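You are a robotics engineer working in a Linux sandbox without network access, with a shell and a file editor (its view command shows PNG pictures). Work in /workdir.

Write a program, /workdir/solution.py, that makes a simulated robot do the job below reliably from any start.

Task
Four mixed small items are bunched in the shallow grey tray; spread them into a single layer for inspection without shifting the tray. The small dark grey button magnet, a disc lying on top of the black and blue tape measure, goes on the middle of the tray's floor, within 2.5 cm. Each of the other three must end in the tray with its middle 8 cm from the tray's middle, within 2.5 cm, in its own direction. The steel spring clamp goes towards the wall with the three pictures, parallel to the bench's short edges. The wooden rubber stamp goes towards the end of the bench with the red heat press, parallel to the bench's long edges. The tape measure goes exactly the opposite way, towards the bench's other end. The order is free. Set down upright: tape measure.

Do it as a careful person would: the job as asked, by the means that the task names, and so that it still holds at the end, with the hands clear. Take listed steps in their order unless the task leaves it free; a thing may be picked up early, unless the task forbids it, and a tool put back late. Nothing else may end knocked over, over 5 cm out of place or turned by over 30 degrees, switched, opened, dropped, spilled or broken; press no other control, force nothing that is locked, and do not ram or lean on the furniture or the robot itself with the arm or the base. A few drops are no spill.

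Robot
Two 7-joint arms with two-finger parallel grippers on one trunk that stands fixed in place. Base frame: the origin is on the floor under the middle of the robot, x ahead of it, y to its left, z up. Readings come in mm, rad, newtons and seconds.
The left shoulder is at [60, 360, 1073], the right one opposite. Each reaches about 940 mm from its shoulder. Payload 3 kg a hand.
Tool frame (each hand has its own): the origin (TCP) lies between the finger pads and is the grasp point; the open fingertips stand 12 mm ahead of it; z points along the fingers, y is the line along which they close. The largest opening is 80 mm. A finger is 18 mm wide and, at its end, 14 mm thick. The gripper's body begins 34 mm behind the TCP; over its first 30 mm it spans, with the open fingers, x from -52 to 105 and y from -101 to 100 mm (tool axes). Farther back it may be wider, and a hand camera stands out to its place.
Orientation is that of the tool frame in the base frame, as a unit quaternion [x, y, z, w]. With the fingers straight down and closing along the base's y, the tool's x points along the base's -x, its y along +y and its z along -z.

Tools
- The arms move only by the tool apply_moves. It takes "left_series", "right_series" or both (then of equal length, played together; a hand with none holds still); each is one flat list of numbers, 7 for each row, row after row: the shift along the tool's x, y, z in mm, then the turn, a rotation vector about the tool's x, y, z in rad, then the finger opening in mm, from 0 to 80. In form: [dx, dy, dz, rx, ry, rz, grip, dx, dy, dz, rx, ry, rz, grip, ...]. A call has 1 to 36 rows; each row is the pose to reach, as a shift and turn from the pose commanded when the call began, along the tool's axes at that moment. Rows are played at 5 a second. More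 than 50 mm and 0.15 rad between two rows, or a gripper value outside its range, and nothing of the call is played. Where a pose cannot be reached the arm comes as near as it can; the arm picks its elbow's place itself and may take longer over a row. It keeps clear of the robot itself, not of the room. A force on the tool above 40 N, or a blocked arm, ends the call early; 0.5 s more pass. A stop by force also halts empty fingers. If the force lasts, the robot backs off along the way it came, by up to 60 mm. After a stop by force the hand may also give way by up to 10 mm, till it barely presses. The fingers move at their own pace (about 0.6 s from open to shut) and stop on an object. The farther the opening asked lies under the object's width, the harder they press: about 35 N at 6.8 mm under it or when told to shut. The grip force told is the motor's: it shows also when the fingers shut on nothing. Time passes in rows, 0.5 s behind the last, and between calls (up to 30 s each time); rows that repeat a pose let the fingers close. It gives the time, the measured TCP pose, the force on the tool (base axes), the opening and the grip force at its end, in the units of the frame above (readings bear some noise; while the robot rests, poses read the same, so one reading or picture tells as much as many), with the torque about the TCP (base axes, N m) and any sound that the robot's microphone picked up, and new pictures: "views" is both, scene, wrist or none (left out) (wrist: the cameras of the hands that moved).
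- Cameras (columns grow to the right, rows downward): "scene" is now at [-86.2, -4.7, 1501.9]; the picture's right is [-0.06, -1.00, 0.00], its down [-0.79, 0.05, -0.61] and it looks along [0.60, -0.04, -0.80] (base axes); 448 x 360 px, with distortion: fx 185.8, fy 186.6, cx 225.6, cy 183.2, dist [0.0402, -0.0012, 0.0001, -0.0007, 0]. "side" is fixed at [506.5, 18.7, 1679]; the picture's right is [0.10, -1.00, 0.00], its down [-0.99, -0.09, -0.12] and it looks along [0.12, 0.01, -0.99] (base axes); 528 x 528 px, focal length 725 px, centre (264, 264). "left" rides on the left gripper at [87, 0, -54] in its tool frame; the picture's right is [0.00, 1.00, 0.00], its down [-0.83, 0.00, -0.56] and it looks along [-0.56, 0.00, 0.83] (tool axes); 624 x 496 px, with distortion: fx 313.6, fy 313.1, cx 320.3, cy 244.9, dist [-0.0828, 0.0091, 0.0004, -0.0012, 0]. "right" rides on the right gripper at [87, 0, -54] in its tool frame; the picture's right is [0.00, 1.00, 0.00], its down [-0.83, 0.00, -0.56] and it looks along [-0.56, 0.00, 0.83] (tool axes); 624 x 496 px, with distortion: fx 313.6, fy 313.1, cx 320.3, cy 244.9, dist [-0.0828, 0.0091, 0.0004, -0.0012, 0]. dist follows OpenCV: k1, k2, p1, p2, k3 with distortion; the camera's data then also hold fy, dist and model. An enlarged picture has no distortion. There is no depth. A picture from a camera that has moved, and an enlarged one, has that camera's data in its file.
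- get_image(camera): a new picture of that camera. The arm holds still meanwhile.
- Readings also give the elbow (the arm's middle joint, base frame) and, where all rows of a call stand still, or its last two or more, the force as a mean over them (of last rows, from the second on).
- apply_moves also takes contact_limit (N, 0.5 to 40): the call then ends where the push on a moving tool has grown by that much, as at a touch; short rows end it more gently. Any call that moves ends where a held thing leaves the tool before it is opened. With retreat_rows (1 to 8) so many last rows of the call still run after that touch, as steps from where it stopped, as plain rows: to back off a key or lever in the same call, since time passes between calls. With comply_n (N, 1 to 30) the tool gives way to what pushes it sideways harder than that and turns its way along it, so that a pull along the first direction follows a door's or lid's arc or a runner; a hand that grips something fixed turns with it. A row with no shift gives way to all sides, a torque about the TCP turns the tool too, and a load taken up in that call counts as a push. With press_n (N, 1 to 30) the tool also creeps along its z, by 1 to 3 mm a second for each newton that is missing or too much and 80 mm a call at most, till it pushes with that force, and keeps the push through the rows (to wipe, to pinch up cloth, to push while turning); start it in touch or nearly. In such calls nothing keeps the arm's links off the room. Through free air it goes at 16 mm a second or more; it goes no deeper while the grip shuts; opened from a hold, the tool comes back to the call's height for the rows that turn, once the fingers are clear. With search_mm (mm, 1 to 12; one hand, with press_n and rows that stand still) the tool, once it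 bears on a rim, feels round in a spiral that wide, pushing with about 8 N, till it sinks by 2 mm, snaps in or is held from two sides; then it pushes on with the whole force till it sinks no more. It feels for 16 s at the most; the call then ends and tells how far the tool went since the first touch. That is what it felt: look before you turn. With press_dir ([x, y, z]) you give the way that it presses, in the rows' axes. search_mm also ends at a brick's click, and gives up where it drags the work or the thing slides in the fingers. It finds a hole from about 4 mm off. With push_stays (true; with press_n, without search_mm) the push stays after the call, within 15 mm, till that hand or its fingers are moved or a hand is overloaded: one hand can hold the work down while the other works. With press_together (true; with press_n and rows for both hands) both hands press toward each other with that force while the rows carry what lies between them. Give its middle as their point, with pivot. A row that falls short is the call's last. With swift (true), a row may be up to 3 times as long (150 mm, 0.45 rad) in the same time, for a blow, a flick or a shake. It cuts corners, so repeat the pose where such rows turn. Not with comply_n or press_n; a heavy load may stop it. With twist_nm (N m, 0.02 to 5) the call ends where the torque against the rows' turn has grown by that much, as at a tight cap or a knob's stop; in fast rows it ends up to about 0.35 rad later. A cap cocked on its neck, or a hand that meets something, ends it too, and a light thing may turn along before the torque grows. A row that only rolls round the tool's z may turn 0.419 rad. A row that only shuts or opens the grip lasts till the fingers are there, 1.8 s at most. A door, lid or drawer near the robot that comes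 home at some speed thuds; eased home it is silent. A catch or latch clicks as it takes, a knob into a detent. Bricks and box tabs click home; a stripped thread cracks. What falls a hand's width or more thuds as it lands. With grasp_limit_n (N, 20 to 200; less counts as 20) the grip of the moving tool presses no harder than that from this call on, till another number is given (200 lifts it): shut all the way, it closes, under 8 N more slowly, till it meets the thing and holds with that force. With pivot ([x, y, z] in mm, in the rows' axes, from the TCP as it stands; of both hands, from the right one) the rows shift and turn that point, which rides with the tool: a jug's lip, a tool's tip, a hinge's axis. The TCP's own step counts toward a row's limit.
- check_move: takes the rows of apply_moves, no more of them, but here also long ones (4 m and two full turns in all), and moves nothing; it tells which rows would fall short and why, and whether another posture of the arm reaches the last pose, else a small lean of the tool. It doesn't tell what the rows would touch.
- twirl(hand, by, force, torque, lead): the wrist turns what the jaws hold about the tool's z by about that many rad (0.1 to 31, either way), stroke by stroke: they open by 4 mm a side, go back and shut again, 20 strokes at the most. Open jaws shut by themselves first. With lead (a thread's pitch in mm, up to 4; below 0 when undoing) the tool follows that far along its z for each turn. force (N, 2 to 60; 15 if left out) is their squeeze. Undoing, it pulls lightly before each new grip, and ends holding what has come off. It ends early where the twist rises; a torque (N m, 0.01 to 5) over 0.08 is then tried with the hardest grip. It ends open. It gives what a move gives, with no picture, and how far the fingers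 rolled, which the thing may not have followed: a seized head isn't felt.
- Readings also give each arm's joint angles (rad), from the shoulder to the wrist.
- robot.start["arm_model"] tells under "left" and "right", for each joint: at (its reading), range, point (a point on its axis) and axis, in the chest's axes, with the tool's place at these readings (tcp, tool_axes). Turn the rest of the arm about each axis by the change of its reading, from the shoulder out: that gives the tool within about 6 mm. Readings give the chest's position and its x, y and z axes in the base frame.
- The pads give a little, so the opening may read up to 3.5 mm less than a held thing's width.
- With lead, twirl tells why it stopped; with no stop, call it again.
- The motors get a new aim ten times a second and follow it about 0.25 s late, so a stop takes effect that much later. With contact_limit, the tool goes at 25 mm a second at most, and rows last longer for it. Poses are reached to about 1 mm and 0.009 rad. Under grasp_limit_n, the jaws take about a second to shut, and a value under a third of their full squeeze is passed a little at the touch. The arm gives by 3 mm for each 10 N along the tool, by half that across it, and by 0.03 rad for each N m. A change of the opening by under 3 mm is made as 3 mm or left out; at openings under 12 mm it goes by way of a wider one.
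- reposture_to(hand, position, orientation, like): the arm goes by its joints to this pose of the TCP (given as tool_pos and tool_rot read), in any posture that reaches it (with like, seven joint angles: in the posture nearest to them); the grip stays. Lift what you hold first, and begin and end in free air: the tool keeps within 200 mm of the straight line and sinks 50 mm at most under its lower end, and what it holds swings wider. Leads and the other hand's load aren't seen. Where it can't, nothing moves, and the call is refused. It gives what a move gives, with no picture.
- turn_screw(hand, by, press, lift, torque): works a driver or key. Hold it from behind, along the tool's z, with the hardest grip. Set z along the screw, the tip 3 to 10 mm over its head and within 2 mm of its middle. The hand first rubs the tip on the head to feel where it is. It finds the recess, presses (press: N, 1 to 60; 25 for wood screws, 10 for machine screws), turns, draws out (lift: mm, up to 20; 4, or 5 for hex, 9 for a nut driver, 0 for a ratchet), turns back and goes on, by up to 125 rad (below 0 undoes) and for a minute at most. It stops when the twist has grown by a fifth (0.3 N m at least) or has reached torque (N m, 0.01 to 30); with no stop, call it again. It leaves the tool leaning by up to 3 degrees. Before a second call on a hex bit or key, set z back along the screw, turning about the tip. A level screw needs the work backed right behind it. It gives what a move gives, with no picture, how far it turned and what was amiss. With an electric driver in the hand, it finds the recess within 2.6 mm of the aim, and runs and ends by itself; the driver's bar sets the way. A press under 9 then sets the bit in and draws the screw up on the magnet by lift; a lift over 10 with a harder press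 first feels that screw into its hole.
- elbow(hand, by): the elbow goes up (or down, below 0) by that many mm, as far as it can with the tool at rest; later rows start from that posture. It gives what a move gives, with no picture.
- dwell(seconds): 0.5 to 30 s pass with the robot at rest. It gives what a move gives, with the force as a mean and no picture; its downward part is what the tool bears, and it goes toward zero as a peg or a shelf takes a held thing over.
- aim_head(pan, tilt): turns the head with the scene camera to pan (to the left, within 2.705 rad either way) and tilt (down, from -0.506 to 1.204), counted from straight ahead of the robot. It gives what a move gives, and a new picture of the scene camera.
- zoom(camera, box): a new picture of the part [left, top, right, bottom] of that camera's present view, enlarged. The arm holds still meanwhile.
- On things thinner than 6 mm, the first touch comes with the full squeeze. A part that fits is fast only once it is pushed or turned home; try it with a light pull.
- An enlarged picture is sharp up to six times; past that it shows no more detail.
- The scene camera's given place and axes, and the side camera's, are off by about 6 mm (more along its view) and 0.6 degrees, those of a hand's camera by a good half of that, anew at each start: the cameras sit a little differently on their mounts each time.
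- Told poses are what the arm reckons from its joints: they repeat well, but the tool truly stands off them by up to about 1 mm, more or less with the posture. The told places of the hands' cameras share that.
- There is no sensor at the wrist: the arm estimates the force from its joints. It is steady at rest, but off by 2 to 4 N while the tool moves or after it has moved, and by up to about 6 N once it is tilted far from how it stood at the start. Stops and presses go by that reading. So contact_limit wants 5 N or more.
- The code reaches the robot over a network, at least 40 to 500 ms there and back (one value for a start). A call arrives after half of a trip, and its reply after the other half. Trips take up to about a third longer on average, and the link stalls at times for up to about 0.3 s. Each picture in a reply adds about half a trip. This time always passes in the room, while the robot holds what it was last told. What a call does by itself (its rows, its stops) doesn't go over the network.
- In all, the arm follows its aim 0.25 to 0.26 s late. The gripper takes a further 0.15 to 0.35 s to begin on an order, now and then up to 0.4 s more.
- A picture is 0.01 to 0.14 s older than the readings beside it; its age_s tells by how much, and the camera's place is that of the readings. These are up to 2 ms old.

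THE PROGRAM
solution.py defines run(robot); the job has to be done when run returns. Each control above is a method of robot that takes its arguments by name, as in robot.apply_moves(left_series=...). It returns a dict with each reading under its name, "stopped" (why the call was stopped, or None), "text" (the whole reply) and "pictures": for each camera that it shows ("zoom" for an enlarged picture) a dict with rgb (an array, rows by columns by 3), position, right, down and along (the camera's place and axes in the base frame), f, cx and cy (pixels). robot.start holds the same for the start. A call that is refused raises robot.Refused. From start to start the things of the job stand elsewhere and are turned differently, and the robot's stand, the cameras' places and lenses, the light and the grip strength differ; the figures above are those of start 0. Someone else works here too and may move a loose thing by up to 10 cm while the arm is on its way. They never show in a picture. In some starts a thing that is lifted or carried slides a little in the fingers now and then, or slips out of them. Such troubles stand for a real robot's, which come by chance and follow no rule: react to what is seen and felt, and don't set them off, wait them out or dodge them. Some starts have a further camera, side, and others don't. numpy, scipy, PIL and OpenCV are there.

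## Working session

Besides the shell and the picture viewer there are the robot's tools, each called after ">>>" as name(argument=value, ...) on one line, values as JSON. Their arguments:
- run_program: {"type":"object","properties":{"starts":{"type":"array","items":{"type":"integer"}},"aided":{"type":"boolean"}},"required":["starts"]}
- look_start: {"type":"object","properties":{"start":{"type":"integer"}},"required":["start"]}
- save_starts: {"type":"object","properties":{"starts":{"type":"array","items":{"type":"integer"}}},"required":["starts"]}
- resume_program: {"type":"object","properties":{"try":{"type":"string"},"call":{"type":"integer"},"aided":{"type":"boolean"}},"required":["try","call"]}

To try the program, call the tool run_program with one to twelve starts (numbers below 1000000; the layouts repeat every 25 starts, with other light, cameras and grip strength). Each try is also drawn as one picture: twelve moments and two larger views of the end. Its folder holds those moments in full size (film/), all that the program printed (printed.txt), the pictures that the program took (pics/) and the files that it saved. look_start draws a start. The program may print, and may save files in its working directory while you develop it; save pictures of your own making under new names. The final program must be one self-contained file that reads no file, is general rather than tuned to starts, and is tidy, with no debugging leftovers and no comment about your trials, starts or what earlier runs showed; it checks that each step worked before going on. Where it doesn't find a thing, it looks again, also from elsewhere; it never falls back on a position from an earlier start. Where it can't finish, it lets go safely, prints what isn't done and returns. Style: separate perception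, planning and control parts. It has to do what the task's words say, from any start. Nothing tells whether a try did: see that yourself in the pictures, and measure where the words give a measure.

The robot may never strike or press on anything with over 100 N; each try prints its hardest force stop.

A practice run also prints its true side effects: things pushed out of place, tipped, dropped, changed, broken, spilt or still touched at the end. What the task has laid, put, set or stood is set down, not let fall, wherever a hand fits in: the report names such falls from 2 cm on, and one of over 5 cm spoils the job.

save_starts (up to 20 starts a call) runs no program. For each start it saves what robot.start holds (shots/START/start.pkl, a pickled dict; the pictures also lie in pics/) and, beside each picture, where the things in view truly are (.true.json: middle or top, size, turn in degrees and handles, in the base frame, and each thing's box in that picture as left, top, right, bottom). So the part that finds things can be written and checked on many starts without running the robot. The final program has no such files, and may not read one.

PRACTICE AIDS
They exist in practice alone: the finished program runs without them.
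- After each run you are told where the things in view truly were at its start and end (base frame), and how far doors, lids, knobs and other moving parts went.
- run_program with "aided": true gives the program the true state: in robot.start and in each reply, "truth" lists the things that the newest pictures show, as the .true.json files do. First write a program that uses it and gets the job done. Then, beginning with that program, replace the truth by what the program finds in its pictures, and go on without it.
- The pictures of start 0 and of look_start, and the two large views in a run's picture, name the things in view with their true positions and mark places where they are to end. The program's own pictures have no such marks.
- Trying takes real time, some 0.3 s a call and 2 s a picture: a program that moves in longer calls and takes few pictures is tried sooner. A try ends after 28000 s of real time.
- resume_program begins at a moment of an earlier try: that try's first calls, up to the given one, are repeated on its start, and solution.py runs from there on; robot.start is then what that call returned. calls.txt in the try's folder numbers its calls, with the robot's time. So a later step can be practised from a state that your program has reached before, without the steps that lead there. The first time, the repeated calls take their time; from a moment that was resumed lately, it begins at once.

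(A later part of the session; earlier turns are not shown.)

View /workdir/v/p0.png

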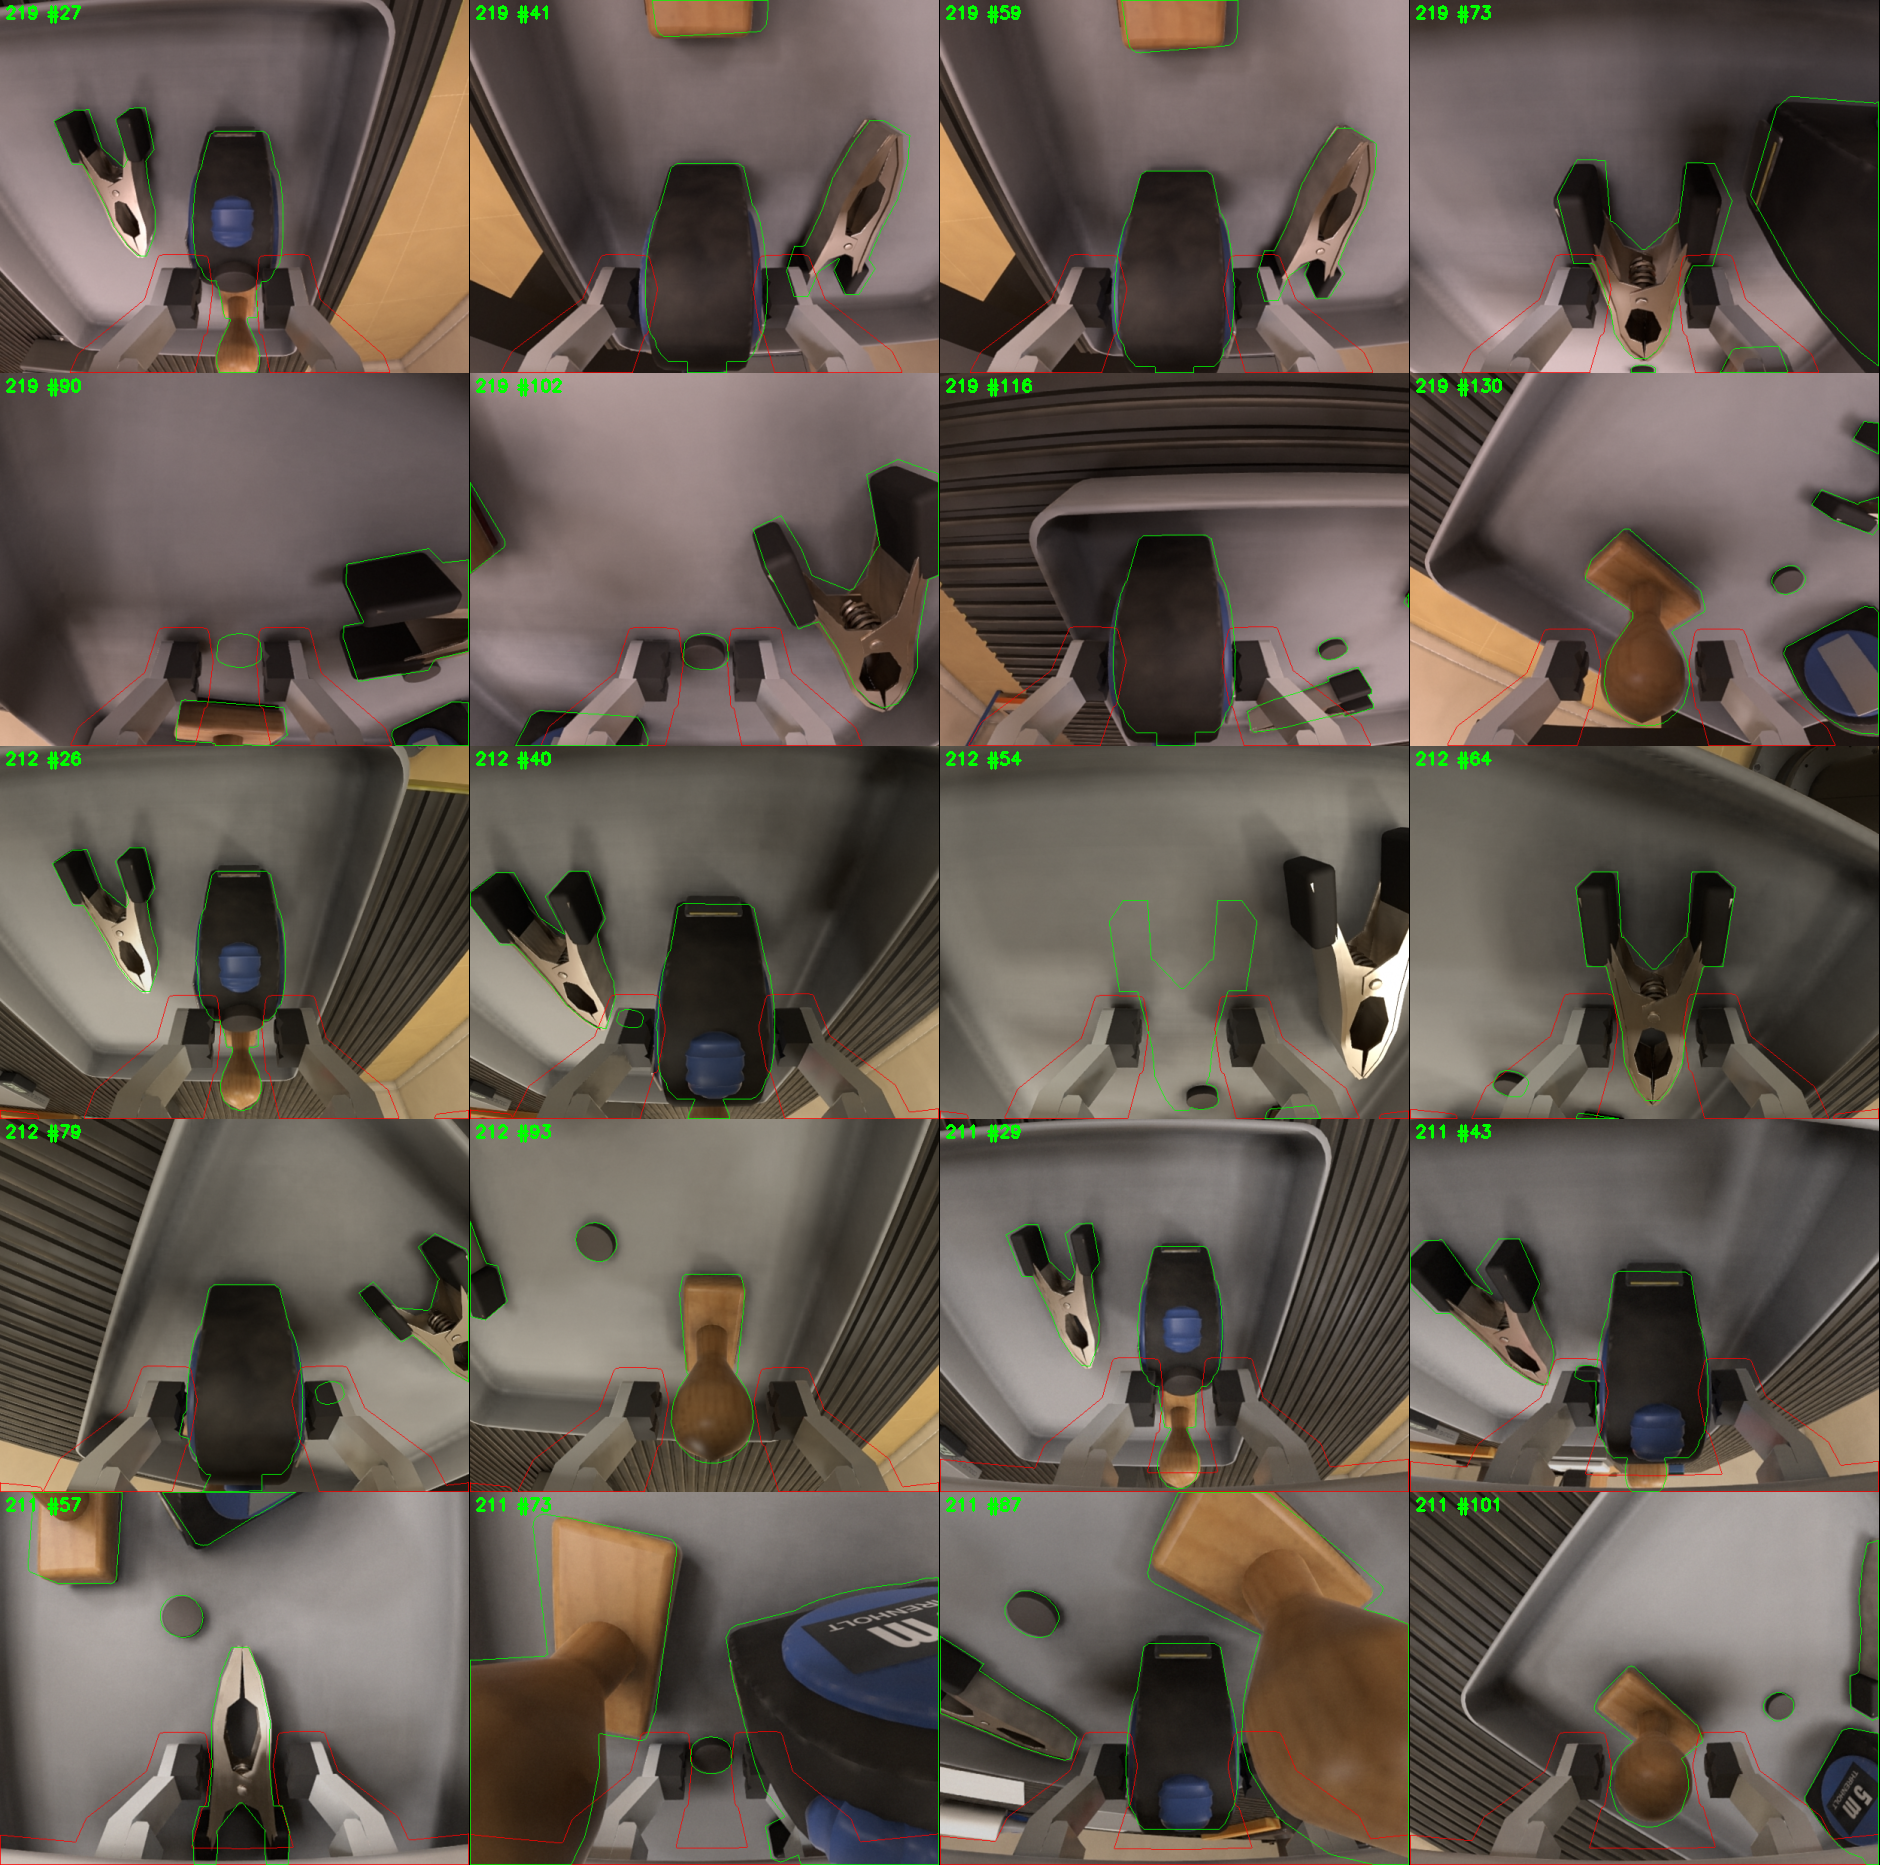

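```bash
cd /workdir && ls && cat build.sh && wc -l src/*.py && cat src/a_common.py
```

```text
build.sh
dev.py
devlib.py
e1.py
e2.py
e3.py
ev.py
explib.py
mont.py
pics
runs
shots
solution.py
spy.txt
src
start0
summ.py
t0.py
t1.py
t1b.py
t2.py
t3.py
t4.py
t4s.py
t5.py
t6.py
t7.py
t8.py
tplan.py
v
#!/bin/sh
cd /workdir/src && cat a_common.py b1.py b2.py c_planning.py d_control.py e_job.py > ../solution.py
[ "$1" = spy ] && cat x_spy.py >> ../solution.py
cd .. && python3 -c "import solution" && wc -l solution.py
  262 src/a_common.py
  308 src/b1.py
  105 src/b2.py
  258 src/c_planning.py
  174 src/d_control.py
  186 src/e_job.py
   77 src/x_aided.py
   71 src/x_spy.py
 1441 total
"""Spread four small items in a tray: magnet in the middle, the rest 8 cm out.

The program repeats one cycle until every item lies at its goal: look at the
tray with a hand camera, plan one pick-and-place that the whole hand has room
for (parking whatever is in the way), look again from just above the item, and
carry the move out by touch. Lengths are in mm, angles in rad.

Parts: geometry and shapes, perception, planning, control, the job itself.
"""
from dataclasses import dataclass, field, replace
from functools import lru_cache

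import cv2
import numpy as np
from scipy import ndimage
from scipy.spatial import ConvexHull
from scipy.spatial.transform import Rotation

# =============================================================================
# Geometry and shapes
# =============================================================================

DEG = np.pi / 180
UP = np.array([0.0, 0.0, 1.0])
HANDS = ("left", "right")
MAGNET, CLAMP, TAPE, STAMP = "button magnet", "spring clamp", "tape measure", "rubber stamp"

GOAL_RADIUS = 80.0
GOAL_LIMIT = 20.0       # the task allows 25; the rest is kept for measuring error

TRAY_RIM = np.array([150.0, 120.0])     # half sizes
TRAY_FLOOR = np.array([142.0, 112.0])
RIM_HEIGHT = 31.0                       # above the tray's floor
FLOOR_THICKNESS = 4.0

FINGERTIP = 12.0                        # ahead of the TCP
CAMERA_MOUNT = np.array([87.0, 0.0, -54.0])


class Trouble(Exception):
    """A step did not go as planned."""


def wrap(angle):
    return (angle + np.pi) % (2 * np.pi) - np.pi


def direction(angle):
    """Level unit vectors."""
    return np.stack([np.cos(angle), np.sin(angle), np.zeros_like(angle)], -1)


def turned(points, angle):
    """Points (..., 3) turned about the vertical."""
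    c, s = np.cos(angle), np.sin(angle)
    x, y, z = points[..., 0], points[..., 1], points[..., 2]
    return np.stack(np.broadcast_arrays(c * x - s * y, s * x + c * y, z), -1)


def to_world(pose, points):
    """Points (K, 3) of a frame with poses (..., [x, y, z, yaw]), as (..., K, 3)."""
    return turned(points, pose[..., None, 3]) + pose[..., None, :3]


def to_local(pose, points):
    return turned(points - pose[..., None, :3], -pose[..., None, 3])


def tool_axes(pose):
    """Tool axes, as columns, of hand poses (..., [x, y, z, heading, pitch]).

    The heading points to the camera's side; the fingers close level, across
    it. A positive pitch swings the fingers that way and raises the camera.
    """
    ahead, pitch = direction(pose[..., 3]), pose[..., 4, None]
    x = np.cos(pitch) * ahead + np.sin(pitch) * UP
    z = np.sin(pitch) * ahead - np.cos(pitch) * UP
    return np.stack([x, np.cross(z, x), z], -1)


def raised(pose, by):
    return pose + by * np.eye(pose.shape[-1])[2]


def lattice(xs, ys, zs):
    return np.array([(x, y, z) for x in xs for y in ys for z in zs], float)


def ring(radius, z, count=24):
    return radius * direction(np.arange(count) * 2 * np.pi / count) + z * UP


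def rounded_box(half, radius, z):
    """Level outline of a rectangle with round corners."""
    arc = np.linspace(0, np.pi / 2, 5)
    signs = ((1, 1), (-1, 1), (-1, -1), (1, -1))
    return np.vstack([radius * direction(arc + k * np.pi / 2)
                      + [sx * (half[0] - radius), sy * (half[1] - radius), z]
                      for k, (sx, sy) in enumerate(signs)])


def prism(profile, axis, low, high):
    """A flat profile drawn out along an axis."""
    return np.vstack([np.insert(np.array(profile, float), axis, end, axis=1) for end in (low, high)])


def hand_solids(opening):
    """Convex pieces of the hand that its own camera sees, in the tool frame."""
    tip = lattice((-10, 10), (-1, 15), (-6, FINGERTIP))
    shank = np.vstack([lattice((-10, 10), (0, 15), (-6,)), lattice((-11, 11), (4, 29), (-24, -36))])
    fingers = [(part + [0, opening / 2, 0]) * [1, side, 1] for part in (tip, shank) for side in (1, -1)]
    return fingers + [lattice((-19, 19), (y, y + 20), (-34, -50)) for y in range(-100, 100, 20)]


@lru_cache(maxsize=None)
def hand_points(opening):
    """Points on all of the hand that can meet something below it, in the tool frame."""
    along = np.linspace(-102, 102, 21)
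    pad = opening / 2
    finger = np.vstack([lattice((-8, 0, 8), (pad, pad + 7, pad + 14.5), (FINGERTIP - 1,)),
                        lattice((-9.5, 0, 9.5), (pad + 14.5,), (-4,)),
                        lattice((-10, 0, 10), (pad + 21,), (-14,)),
                        lattice((-10.5, 0, 10.5), (pad + 27,), (-24,))])
    body = [lattice((-19, 0, 19), along, (-34,)), lattice((-27, 27), along, (-62,)),
            lattice((-32, 32), along[::2], (-95,)), ring(70, -105, 16)]
    block = [lattice((-53, -42, -30), (-17, -6, 6, 17), (-42,)), lattice((-53,), (-17, 0, 17), (-60, -80))]
    camera = [lattice((x,), (-15, 0, 15), (z,)) for x, z in ((72, -60), (92, -46), (102, -56), (112, -68))]
    return np.vstack([finger, finger * [1, -1, 1], *body, *block, *camera])


@dataclass
class Grip:
    """How a shape is held."""
    points: tuple           # spots that the fingers may aim at
    setback: float          # how far the TCP stays behind that spot
    headings: tuple         # of the hand, in the shape's frame
    pitches: tuple
    width: float            # the opening that reads while it is held
    opening: float          # on the way in
    tip_gap: float = 2.0    # kept under the fingertips; 0: they feel for the surface


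class Shape:
    """A thing as it rests: coloured convex parts about an origin on the ground."""
    CELL, MARGIN = 1.5, 18.0

    def __init__(self, parts, grip, middles=((0, 0, 0),)):
        self.parts, self.grip, self.middles = parts, grip, np.array(middles, float)
        corners = np.vstack([vertices for _, vertices in parts])
        self.height = corners[:, 2].max()
        self.low = np.append(corners.min(0)[:2] - self.MARGIN, 0.0)
        axes = [np.arange(a, b + self.MARGIN, self.CELL) for a, b in zip(self.low, corners.max(0))]
        cells = np.stack(np.meshgrid(*axes, indexing="ij"), -1)
        owner = np.zeros(cells.shape[:3], int)
        for number, (_, vertices) in enumerate(parts, 1):
            near = np.all((cells > vertices.min(0) - 1) & (cells < vertices.max(0) + 1), -1)
            planes = ConvexHull(vertices).equations
            near[near] = (cells[near] @ planes[:, :3].T + planes[:, 3]).max(1) < self.CELL / 3
            owner[near] = number
        solid = np.maximum.accumulate(owner[..., ::-1] > 0, axis=2)[..., ::-1]
        self.distances = ndimage.distance_transform_edt(~solid, self.CELL).astype(np.float32)
        self.ground = cells[:, :, 0]
        self.covered = solid[:, :, 0]
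        self.levels = np.maximum(solid.sum(2) - 1, 0)
        self.top_part = np.take_along_axis(owner, self.levels[..., None], 2)[..., 0] - 1
        border = self.ground[self.covered & ~ndimage.binary_erosion(self.covered)]
        self.sole = np.vstack([border[::3], self.ground[::5, ::5][self.covered[::5, ::5]]]) + 2 * UP

    def distance(self, points):
        """From points of its own frame to the shape or the space under it."""
        index = np.clip(np.rint((points - self.low) / self.CELL), 0, np.array(self.distances.shape) - 1)
        index = index.astype(np.int32)
        return self.distances[index[..., 0], index[..., 1], index[..., 2]]


ANY_HEADING = tuple(np.arange(-180, 180, 15) * DEG)
LENGTHWISE = (0.0, np.pi)
PITCHES = tuple(np.array([-15, -8, 0, 8, 15, 20, 25, 30, 35]) * DEG)


def magnet_shape():
    grip = Grip(((0, 0, 2),), 10, ANY_HEADING, tuple(np.array([-10, -5, 0, 5, 10]) * DEG), 16.6, 26, tip_gap=0)
    return Shape([("grey", np.vstack([ring(9, 0), ring(9, 5)]))], grip)


def clamp_shape():
    jaws = [(x, side * y) for x, y in ((-51, 3.3), (-40, 7.7), (-22, 11.6), (-2, 11.6)) for side in (1, -1)]
    parts = [("steel", prism(jaws, 2, 1, 17)),
             ("steel", prism([(-3, 11.6), (-3, -11.6), (13, 13.2), (13, -13.2)], 2, 1, 17))]
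    for side in (1, -1):
        arm = np.array([(12, 13.2), (12, 0), (16.5, 7), (27, 11), (27, 15)]) * [1, side]
        parts += [("steel", prism(arm, 2, 1, 17)),
                  ("black", lattice((26, 50.5), (12 * side, 20.4 * side), (0, 18)))]
    grip = Grip(((-10, 0, 9), (-2, 0, 9)), 5, LENGTHWISE, PITCHES, 24.5, 37)
    # "Its middle" may be that of the whole or that of the half that carries the hinge.
    return Shape(parts, grip, middles=((0, 0, 0), (-1.3, -10.4, 0)))


def tape_shape():
    arc = direction(np.linspace(0, np.pi, 13))[:, :2]

    def case(inset, half_width):
        foot = [(-35 + inset, 4), (-31, inset), (31, inset), (35 - inset, 4)]
        return prism(np.vstack([arc * [35 - inset, 33 - inset] + [0, 32], foot]), 1, -half_width, half_width)

    def plates(radius, half_width):
        return prism(ring(radius, 0)[:, :2] + [-1, 32.5], 1, -half_width, half_width)

    parts = [("black", np.vstack([case(0, 13.5), case(2, 16)])),
             ("blue", np.vstack([plates(28, 17), plates(26, 19)])),
             ("blue", prism([(13, 62), (18, 66.5), (30, 56), (29, 51)], 1, -7, 7)),
             ("steel", lattice((-11, 9), (18, 21.5), (12, 45)))]
    return Shape(parts, Grip(((0, 0, 32),), 14, LENGTHWISE, PITCHES, 31.8, 50))


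def stamp_shape():
    knob = [(7, 35), (14.5, 53), (16, 60), (15.6, 65), (13, 71.5), (8, 76), (2, 78)]
    parts = [("wood", np.vstack([rounded_box((31, 15.5), 3, z) for z in (3, 17)])),
             ("wood", np.vstack([ring(8.5, 17, 12), ring(7, 35, 12)])),
             ("wood", np.vstack([ring(radius, z, 16) for radius, z in knob]))]
    return Shape(parts, Grip(((0, 0, 61),), 0, ANY_HEADING, PITCHES, 30.1, 46))


SHAPES = {MAGNET: magnet_shape(), CLAMP: clamp_shape(), TAPE: tape_shape(), STAMP: stamp_shape()}


@dataclass
class Item:
    name: str
    shape: Shape
    pose: np.ndarray        # x, y, z of its origin, and yaw
    support: str = None     # the item that it lies on

    def clearance(self, points):
        """Least distance to each set of points (..., K, 3)."""
        return self.shape.distance(to_local(self.pose, points)).min(-1)


@dataclass
class Scene:
    tray: np.ndarray                            # x, y, z of the floor's middle, and yaw
    ways: dict                                  # item name: yaw of its way from the middle
    items: dict = field(default_factory=dict)

    def goal(self, name):
        way = self.ways.get(name)
        return self.tray[:3] + (0 if way is None else GOAL_RADIUS * direction(way))

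    def miss(self, item, poses=None):
        """How far the item's middle is from its goal, as it lies or at other poses."""
        middles = to_world(item.pose if poses is None else poses, item.shape.middles)
        return np.linalg.norm((middles - self.goal(item.name))[..., :2], axis=-1).max(-1)

    def wall_clearance(self, points):
        """Least distance from each set of points to the tray's wall and what may stand beyond it."""
        local = to_local(self.tray, points)
        height = local[..., 2]
        corner = np.abs(local[..., :2]) - (TRAY_FLOOR - 10)
        beyond = np.hypot(*np.moveaxis(np.maximum(corner, 0), -1, 0)) + np.minimum(corner.max(-1), 0) - 10
        wall = np.maximum(4 * np.clip(height / RIM_HEIGHT, 0, 1) - beyond, height - RIM_HEIGHT)
        return np.minimum(wall, np.maximum(85 - beyond, height - 80)).min(-1)
```

```bash
cd /workdir && cat src/b1.py
```

```text
# =============================================================================
# Perception
# =============================================================================

USUAL_BENCH_HEIGHT = 750.0      # a first guess; the fit and a touch replace it
MOUNT_SPREAD = np.array([3.0, 3.0, 6.0, 0.4 * DEG, 0.4 * DEG, 0.4 * DEG])
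TRAY = np.vstack([rounded_box(TRAY_RIM, 15, RIM_HEIGHT), rounded_box(TRAY_FLOOR + 2, 10, -FLOOR_THICKNESS)])


def ramp(value, low, high):
    return np.clip((value - low) / (high - low), 0, 1)


class View:
    """One picture with its camera, corrected by how that sits off its mount."""

    def __init__(self, picture, mount=np.zeros(6)):
        self.picture, self.mount = picture, mount
        self.rgb = cv2.GaussianBlur(picture["rgb"].astype(np.float32), (0, 0), 0.6) + 4
        self.hidden = np.zeros(self.rgb.shape[:2], np.uint8)
        self.balance(np.ones(3))

    def balance(self, grey):
        """Counts brightness and warmth of colour from this grey."""
        red, green, blue = np.moveaxis(np.log(self.rgb / np.float32(grey)), -1, 0)
        self.brightness, self.warmth = (red + green + blue) / 3, red - blue

    def camera(self, mount=None):
        mount = self.mount if mount is None else mount
        axes = np.column_stack([self.picture[key] for key in ("right", "down", "along")])
        return self.picture["position"] + axes @ mount[:3], axes @ Rotation.from_rotvec(mount[3:]).as_matrix()

    def project(self, points, mount=None):
        """Columns and rows of points (..., 3)."""
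        position, axes = self.camera(mount)
        local = (points - position) @ axes
        x, y = np.moveaxis(local[..., :2] / np.maximum(local[..., 2:], 1.0), -1, 0)
        k1, k2, p1, p2, k3 = self.picture.get("dist", np.zeros(5))
        r2 = np.minimum(x * x + y * y, 3.0)
        scale = 1 + r2 * (k1 + r2 * (k2 + r2 * k3))
        x, y = x * scale + 2 * p1 * x * y + p2 * (r2 + 2 * x * x), y * scale + 2 * p2 * x * y + p1 * (r2 + 2 * y * y)
        return np.stack([x, y], -1) * self.focal + self.centre

    @property
    def focal(self):
        return np.array([self.picture["f"], self.picture.get("fy", self.picture["f"])])

    @property
    def centre(self):
        return np.array([self.picture["cx"], self.picture["cy"]]) - 0.5

    def scale(self, point):
        """Pixels to a mm there."""
        return self.focal[0] / np.linalg.norm(self.camera()[0] - point)

    def rays(self, pixels):
        """Rough directions of pixels, leaving the distortion aside."""
        local = np.insert((pixels - self.centre) / self.focal, 2, 1.0, axis=-1)
        return local / np.linalg.norm(local, axis=-1, keepdims=True) @ self.camera()[1].T

    def silhouette(self, solids, margin=0):
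        """The pixels that convex solids cover."""
        mask = np.zeros_like(self.hidden)
        for vertices in solids:
            corners = np.clip(self.project(vertices), -4000, 4000)
            cv2.fillConvexPoly(mask, cv2.convexHull(np.rint(corners * 8).astype(np.int32)), 1, shift=3)
        return cv2.dilate(mask, cv2.getStructuringElement(cv2.MORPH_ELLIPSE, (2 * margin + 1,) * 2))

    def hide_fingers(self, position, axes, opening):
        self.hidden = self.silhouette([position + part @ axes.T for part in hand_solids(opening)], 7)

    def shows(self, pixels, covered=0):
        return sample(self.hidden | covered, pixels, 1, order=0) == 0


def sample(image, pixels, beyond=0.0, order=1):
    return ndimage.map_coordinates(image, [pixels[..., 1], pixels[..., 0]], order=order, cval=beyond)


def sweep(view, frame, half, cell, yaws, probes):
    """Scores level poses about a frame by probes: (evidence image, points of the thing, weight).

    Gives the poses (yaws, columns, rows, 4) and their scores.
    """
    count = np.ceil(np.array(half) / cell).astype(int)
    pad = int(max(np.linalg.norm(points[:, :2], axis=1).max() for _, points, _ in probes) / cell) + 2
    x, y = np.meshgrid(*(cell * np.arange(-n - pad, n + pad + 1) for n in count), indexing="ij")
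    plane = turned(np.stack([x, y, 0 * x], -1), frame[3]) + frame[:3]
    columns, rows = 2 * count + 1
    scores = np.zeros((len(yaws), columns, rows), np.float32)
    for evidence, points, weight in probes:
        for height in np.unique(points[:, 2]):
            layer = sample(evidence, view.project(plane + height * UP)) * np.float32(weight / len(points))
            for score, yaw in zip(scores, yaws):
                for i, j in np.rint(turned(points[points[:, 2] == height], yaw)[:, :2] / cell).astype(int) + pad:
                    score += layer[i:i + columns, j:j + rows]
    poses = np.zeros(scores.shape + (4,), np.float32)
    poses[..., :3], poses[..., 3] = plane[pad:-pad, pad:-pad], frame[3] + np.reshape(yaws, (-1, 1, 1))
    return poses, scores


def best_of(poses, scores, count, apart=12.0):
    """The best poses that differ clearly from each other, with their scores."""
    poses, scores, found = poses.reshape(-1, 4), scores.ravel(), []
    order = np.argsort(-scores)[:4000]
    while len(order) and len(found) < count:
        pose = poses[order[0]]
        found.append((pose.astype(float), float(scores[order[0]])))
        distance = np.linalg.norm(poses[order, :2] - pose[:2], axis=1) + 25 * np.abs(wrap(poses[order, 3] - pose[3]))
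        order = order[distance > apart]
    return found


@dataclass
class Outline:
    """Where a view should show edges of a thing."""
    view: View
    points: np.ndarray      # in the thing's frame
    normals: np.ndarray     # in the picture, outward
    colours: np.ndarray
    visible: float          # share of the whole outline

    def edges(self, pixels, reach):
        """How far out along each normal the fitting edge lies, and how clear it is (0 to 1)."""
        steps = np.arange(-reach - 1, reach + 1.1, 0.25)
        line = pixels[:, None] + steps[:, None] * self.normals[:, None]
        lighter, warmer = (values[:, :-8] - values[:, 8:] for values in (
            sample(image, line, np.nan) for image in (self.view.brightness, self.view.warmth)))
        colours, steps = self.colours[:, None], steps[4:-4]
        tint = np.clip(warmer, 0, 0.15)     # all but the blue parts are a little warmer than the tray
        contrast = np.nan_to_num(np.select([colours == name for name in ("light", "wood", "blue", "steel")],
                                           [lighter, warmer, -warmer, np.abs(lighter) + tint], tint - lighter))
        peak = np.pad((contrast[:, 1:-1] >= contrast[:, :-2]) & (contrast[:, 1:-1] > contrast[:, 2:]), ((0, 0), (1, 1)))
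        best = np.argmax(contrast * peak * np.exp(-(steps / reach) ** 2), axis=1)
        return steps[best], ramp((contrast * peak)[np.arange(len(best)), best], 0.03, 0.15)


def outline_at(pose, outline):
    return outline.view.project(to_world(pose, outline.points))


def fit_edges(outlines, place, start, spread, reaches):
    """Refines a guess till the outlines, as place(guess, outline) projects them, lie on edges.

    Gives the result and the share of the outlines that lies on edges.
    """
    guess, spread = np.array(start, float), np.array(spread, float)

    def shifts(values, pixels):
        return np.concatenate([((place(values, outline) - at) * outline.normals).sum(-1)
                               for outline, at in zip(outlines, pixels)])

    for reach in reaches:
        pixels = [place(guess, outline) for outline in outlines]
        offsets, clear = np.hstack([outline.edges(at, reach) for outline, at in zip(outlines, pixels)])
        slopes = np.stack([shifts(guess + step, pixels) for step in np.diag(spread / 100)], -1) * 100
        change = np.zeros(len(guess))
        for tolerance in np.array([1.0, 0.5, 0.3, 0.3]) * reach:
            weights = clear / (1 + ((offsets - slopes @ change) / tolerance) ** 2) ** 2 / 4
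            change = np.linalg.solve(slopes.T * weights @ slopes + np.eye(len(guess)),
                                     slopes.T @ (weights * offsets) - (guess - start) / spread)
        guess += change * spread
    return guess, float(np.mean(clear * (np.abs(offsets - slopes @ change) < 1.5)))


def outline_of(view, parts, pose, covered=0, spacing=2.5):
    """The visible border of convex parts at a pose."""
    pieces = []
    for colour, vertices in parts:
        pixels = view.project(to_world(pose, vertices))
        hull = cv2.convexHull(np.float32(pixels), returnPoints=False).ravel()
        for a, b in zip(hull, np.roll(hull, -1)):
            along = pixels[b] - pixels[a]
            length = np.linalg.norm(along)
            count = min(int(length / spacing + 0.7), 200)
            pieces += [(vertices[a] + (vertices[b] - vertices[a]) * (k + 0.5) / count,
                        np.array([along[1], -along[0]]) / length, colour) for k in range(count)]
    points, normals, colours = (np.array(column) for column in zip(*pieces))
    own = view.silhouette([to_world(pose, vertices) for _, vertices in parts])
    pixels = view.project(to_world(pose, points))
    border = sample(own, pixels + 2.5 * normals, order=0) == 0
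    free = border & view.shows(pixels + 2.5 * normals, covered) & view.shows(pixels - 2.5 * normals, covered)
    return Outline(view, points[free], normals[free], colours[free], free.sum() / max(border.sum(), 1))


# ----------------------------------------------------------------------------- the tray

def fit_rim(view, tray, spread, reaches):
    """The tray's pose as one view shows it, and the share of its rim that lies on edges."""
    outline = outline_of(view, [("light", TRAY)], tray, spacing=4)
    if outline.visible < 0.5:
        return tray, 0.0
    return fit_edges([outline], outline_at, tray, spread, reaches)


def find_tray(view, frame, half, cell, yaws, heights):
    """Searches about a frame for the tray, light and cool in colour on the dark mat; gives what fit_rim gives."""
    area = to_world(frame, lattice(*(np.linspace(-size - 150, size + 150, 40) for size in half), (0,)))
    pixels = view.project(area)
    pixels = pixels[view.shows(pixels)]
    if len(pixels) < 100:
        return frame, 0.0
    brightness, warmth = sample(view.brightness, pixels), sample(view.warmth, pixels)
    mat = brightness <= np.percentile(brightness, 25)
    grey = (ramp(view.brightness - np.median(brightness[mat]), 0.1, 0.5)
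            * ramp(view.warmth - np.median(warmth[mat]), 0.02, -0.08) * (1 - view.hidden))
    along = np.linspace(-0.9, 0.9, 9)

    def border(inset):
        x, y = TRAY_RIM - inset
        return np.vstack([lattice(along * x, (-y, y), (RIM_HEIGHT,)), lattice((-x, x), along * y, (RIM_HEIGHT,))])

    probes = [(grey, np.vstack([border(inset) for inset in (2, 6, 12, 30)]), 1.0),
              (grey, np.vstack([border(-inset) for inset in (3, 7, 13)]), -1.0)]
    reach = 2.5 + 12 * view.scale(frame[:3])
    fits = []
    for height in heights:
        (pose, score), = best_of(*sweep(view, raised(frame, height), half, cell, yaws, probes), 1)
        pose, share = fit_rim(view, pose, (30, 30, 30, 0.2), np.geomspace(reach, 2.5, 5))
        fits.append((share * min(score / 0.4, 1), pose))
    share, pose = max(fits, key=lambda fit: fit[0])
    return pose, share


def track_tray(view, tray):
    """The pose of a tray that was measured before, or None if this view does not show it."""
    for _ in range(2):
        pose, share = fit_rim(view, tray, (5, 5, 1e-3, 0.05), (8, 5, 3, 2.5))
        if share > 0.75:
            return pose
        moved = find_tray(view, tray, (120, 120), 3, np.arange(-90, 90, 3) * DEG, (0,))[0]
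        tray = raised(moved, tray[2] - moved[2])
    return None


def fit_tray(views, tray, tray_spread, mount):
    """Fits the tray's pose and the camera's mount to the rim in several views of one camera.

    Gives both and the share of the rim that lies on edges.
    """
    def place(values, outline):
        tilt = np.outer(outline.points[:, :2] @ values[4:6], UP)
        return outline.view.project(to_world(values[:4], outline.points + tilt), values[6:])

    outlines = [outline_of(view, [("light", TRAY)], tray, spacing=6) for view in views]
    values, share = fit_edges(outlines, place, [*tray, 0, 0, *mount], [*tray_spread, 0.004, 0.004, *MOUNT_SPREAD],
                              (20, 14, 9, 5, 3, 2.5))
    return values[:4], values[6:], share


# ----------------------------------------------------------------------------- the room

def rib_direction(views, tray):
    """The yaw of the mat's ribs, which run along the bench's long edges."""
    x, y = np.meshgrid(*[np.arange(-320.0, 320.0)] * 2, indexing="ij")
    plane = np.stack([x, y, 0 * x], -1) + tray[:3] - FLOOR_THICKNESS * UP
    turns = []
    for view in views:
        pixels = view.project(plane)
        image = sample(view.brightness, pixels)
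        mat = view.shows(pixels, view.silhouette([to_world(tray, TRAY)], 8))
        mat &= ndimage.maximum_filter(image, 9) < np.percentile(image[mat], 20) + 0.7
        slope = ndimage.gaussian_filter(image, 1, (1, 0)) + 1j * ndimage.gaussian_filter(image, 1, (0, 1))
        turns.append(ndimage.uniform_filter(-slope ** 2, 15)[mat][::20])
    turns = np.concatenate(turns)
    mean = np.sum(turns / (np.abs(turns) + 1e-9))
    mean = np.sum(turns[np.abs(np.angle(turns / mean)) < 10 * DEG])
    return np.angle(mean) / 2


def patches(view, mask, least_area, least_fill):
    """Rays to the patches in a mask, largest first."""
    mask = cv2.morphologyEx(np.uint8(mask), cv2.MORPH_OPEN, np.ones((3, 3), np.uint8))
    _, _, boxes, centres = cv2.connectedComponentsWithStats(mask)
    width, height, area = boxes[1:, 2:].T
    keep = np.flatnonzero((area >= least_area) & (area >= least_fill * width * height))
    return view.rays(centres[1:][keep[np.argsort(-area[keep])]])


def find_press(view, bench_height):
    """Roughly where the red heat press stands, or None."""
    red, green, blue = np.moveaxis(view.rgb, -1, 0)
    position = view.camera()[0]
    for ray in patches(view, red > 2.8 * np.maximum(green, blue), 120, 0.2):
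        if ray[2] < -0.1:
            return position + ray * (bench_height + 250 - position[2]) / ray[2]
    return None


def find_pictures(view):
    """The direction in which colourful pictures hang side by side on a plain wall, or None."""
    rows, columns = np.indices(view.hidden.shape)
    high = view.rays(np.stack([columns, rows], -1))[..., 2] > -0.2
    if high.mean() < 0.05:
        return None
    tint = np.log(view.rgb) - np.log(view.rgb).mean(-1, keepdims=True)
    rays = patches(view, high & (np.linalg.norm(tint - np.median(tint[high], 0), axis=-1) > 0.22), 150, 0.45)
    near = (rays @ rays.T > np.cos(25 * DEG)) & (np.abs(rays[:, 2, None] - rays[:, 2]) < 0.1)
    return rays[near[np.argmax(near.sum(1))]].mean(0) if near.sum(1).max(initial=0) >= 3 else None


def item_ways(long_edge, tray, press, pictures):
    """The yaw in which each item goes from the tray's middle."""
    stamp = long_edge + np.pi * (direction(long_edge) @ (press - tray[:3]) < 0)
    clamp = stamp + np.pi / 2 * np.sign(direction(stamp + np.pi / 2) @ pictures)
    return {STAMP: stamp, TAPE: stamp + np.pi, CLAMP: clamp}
```

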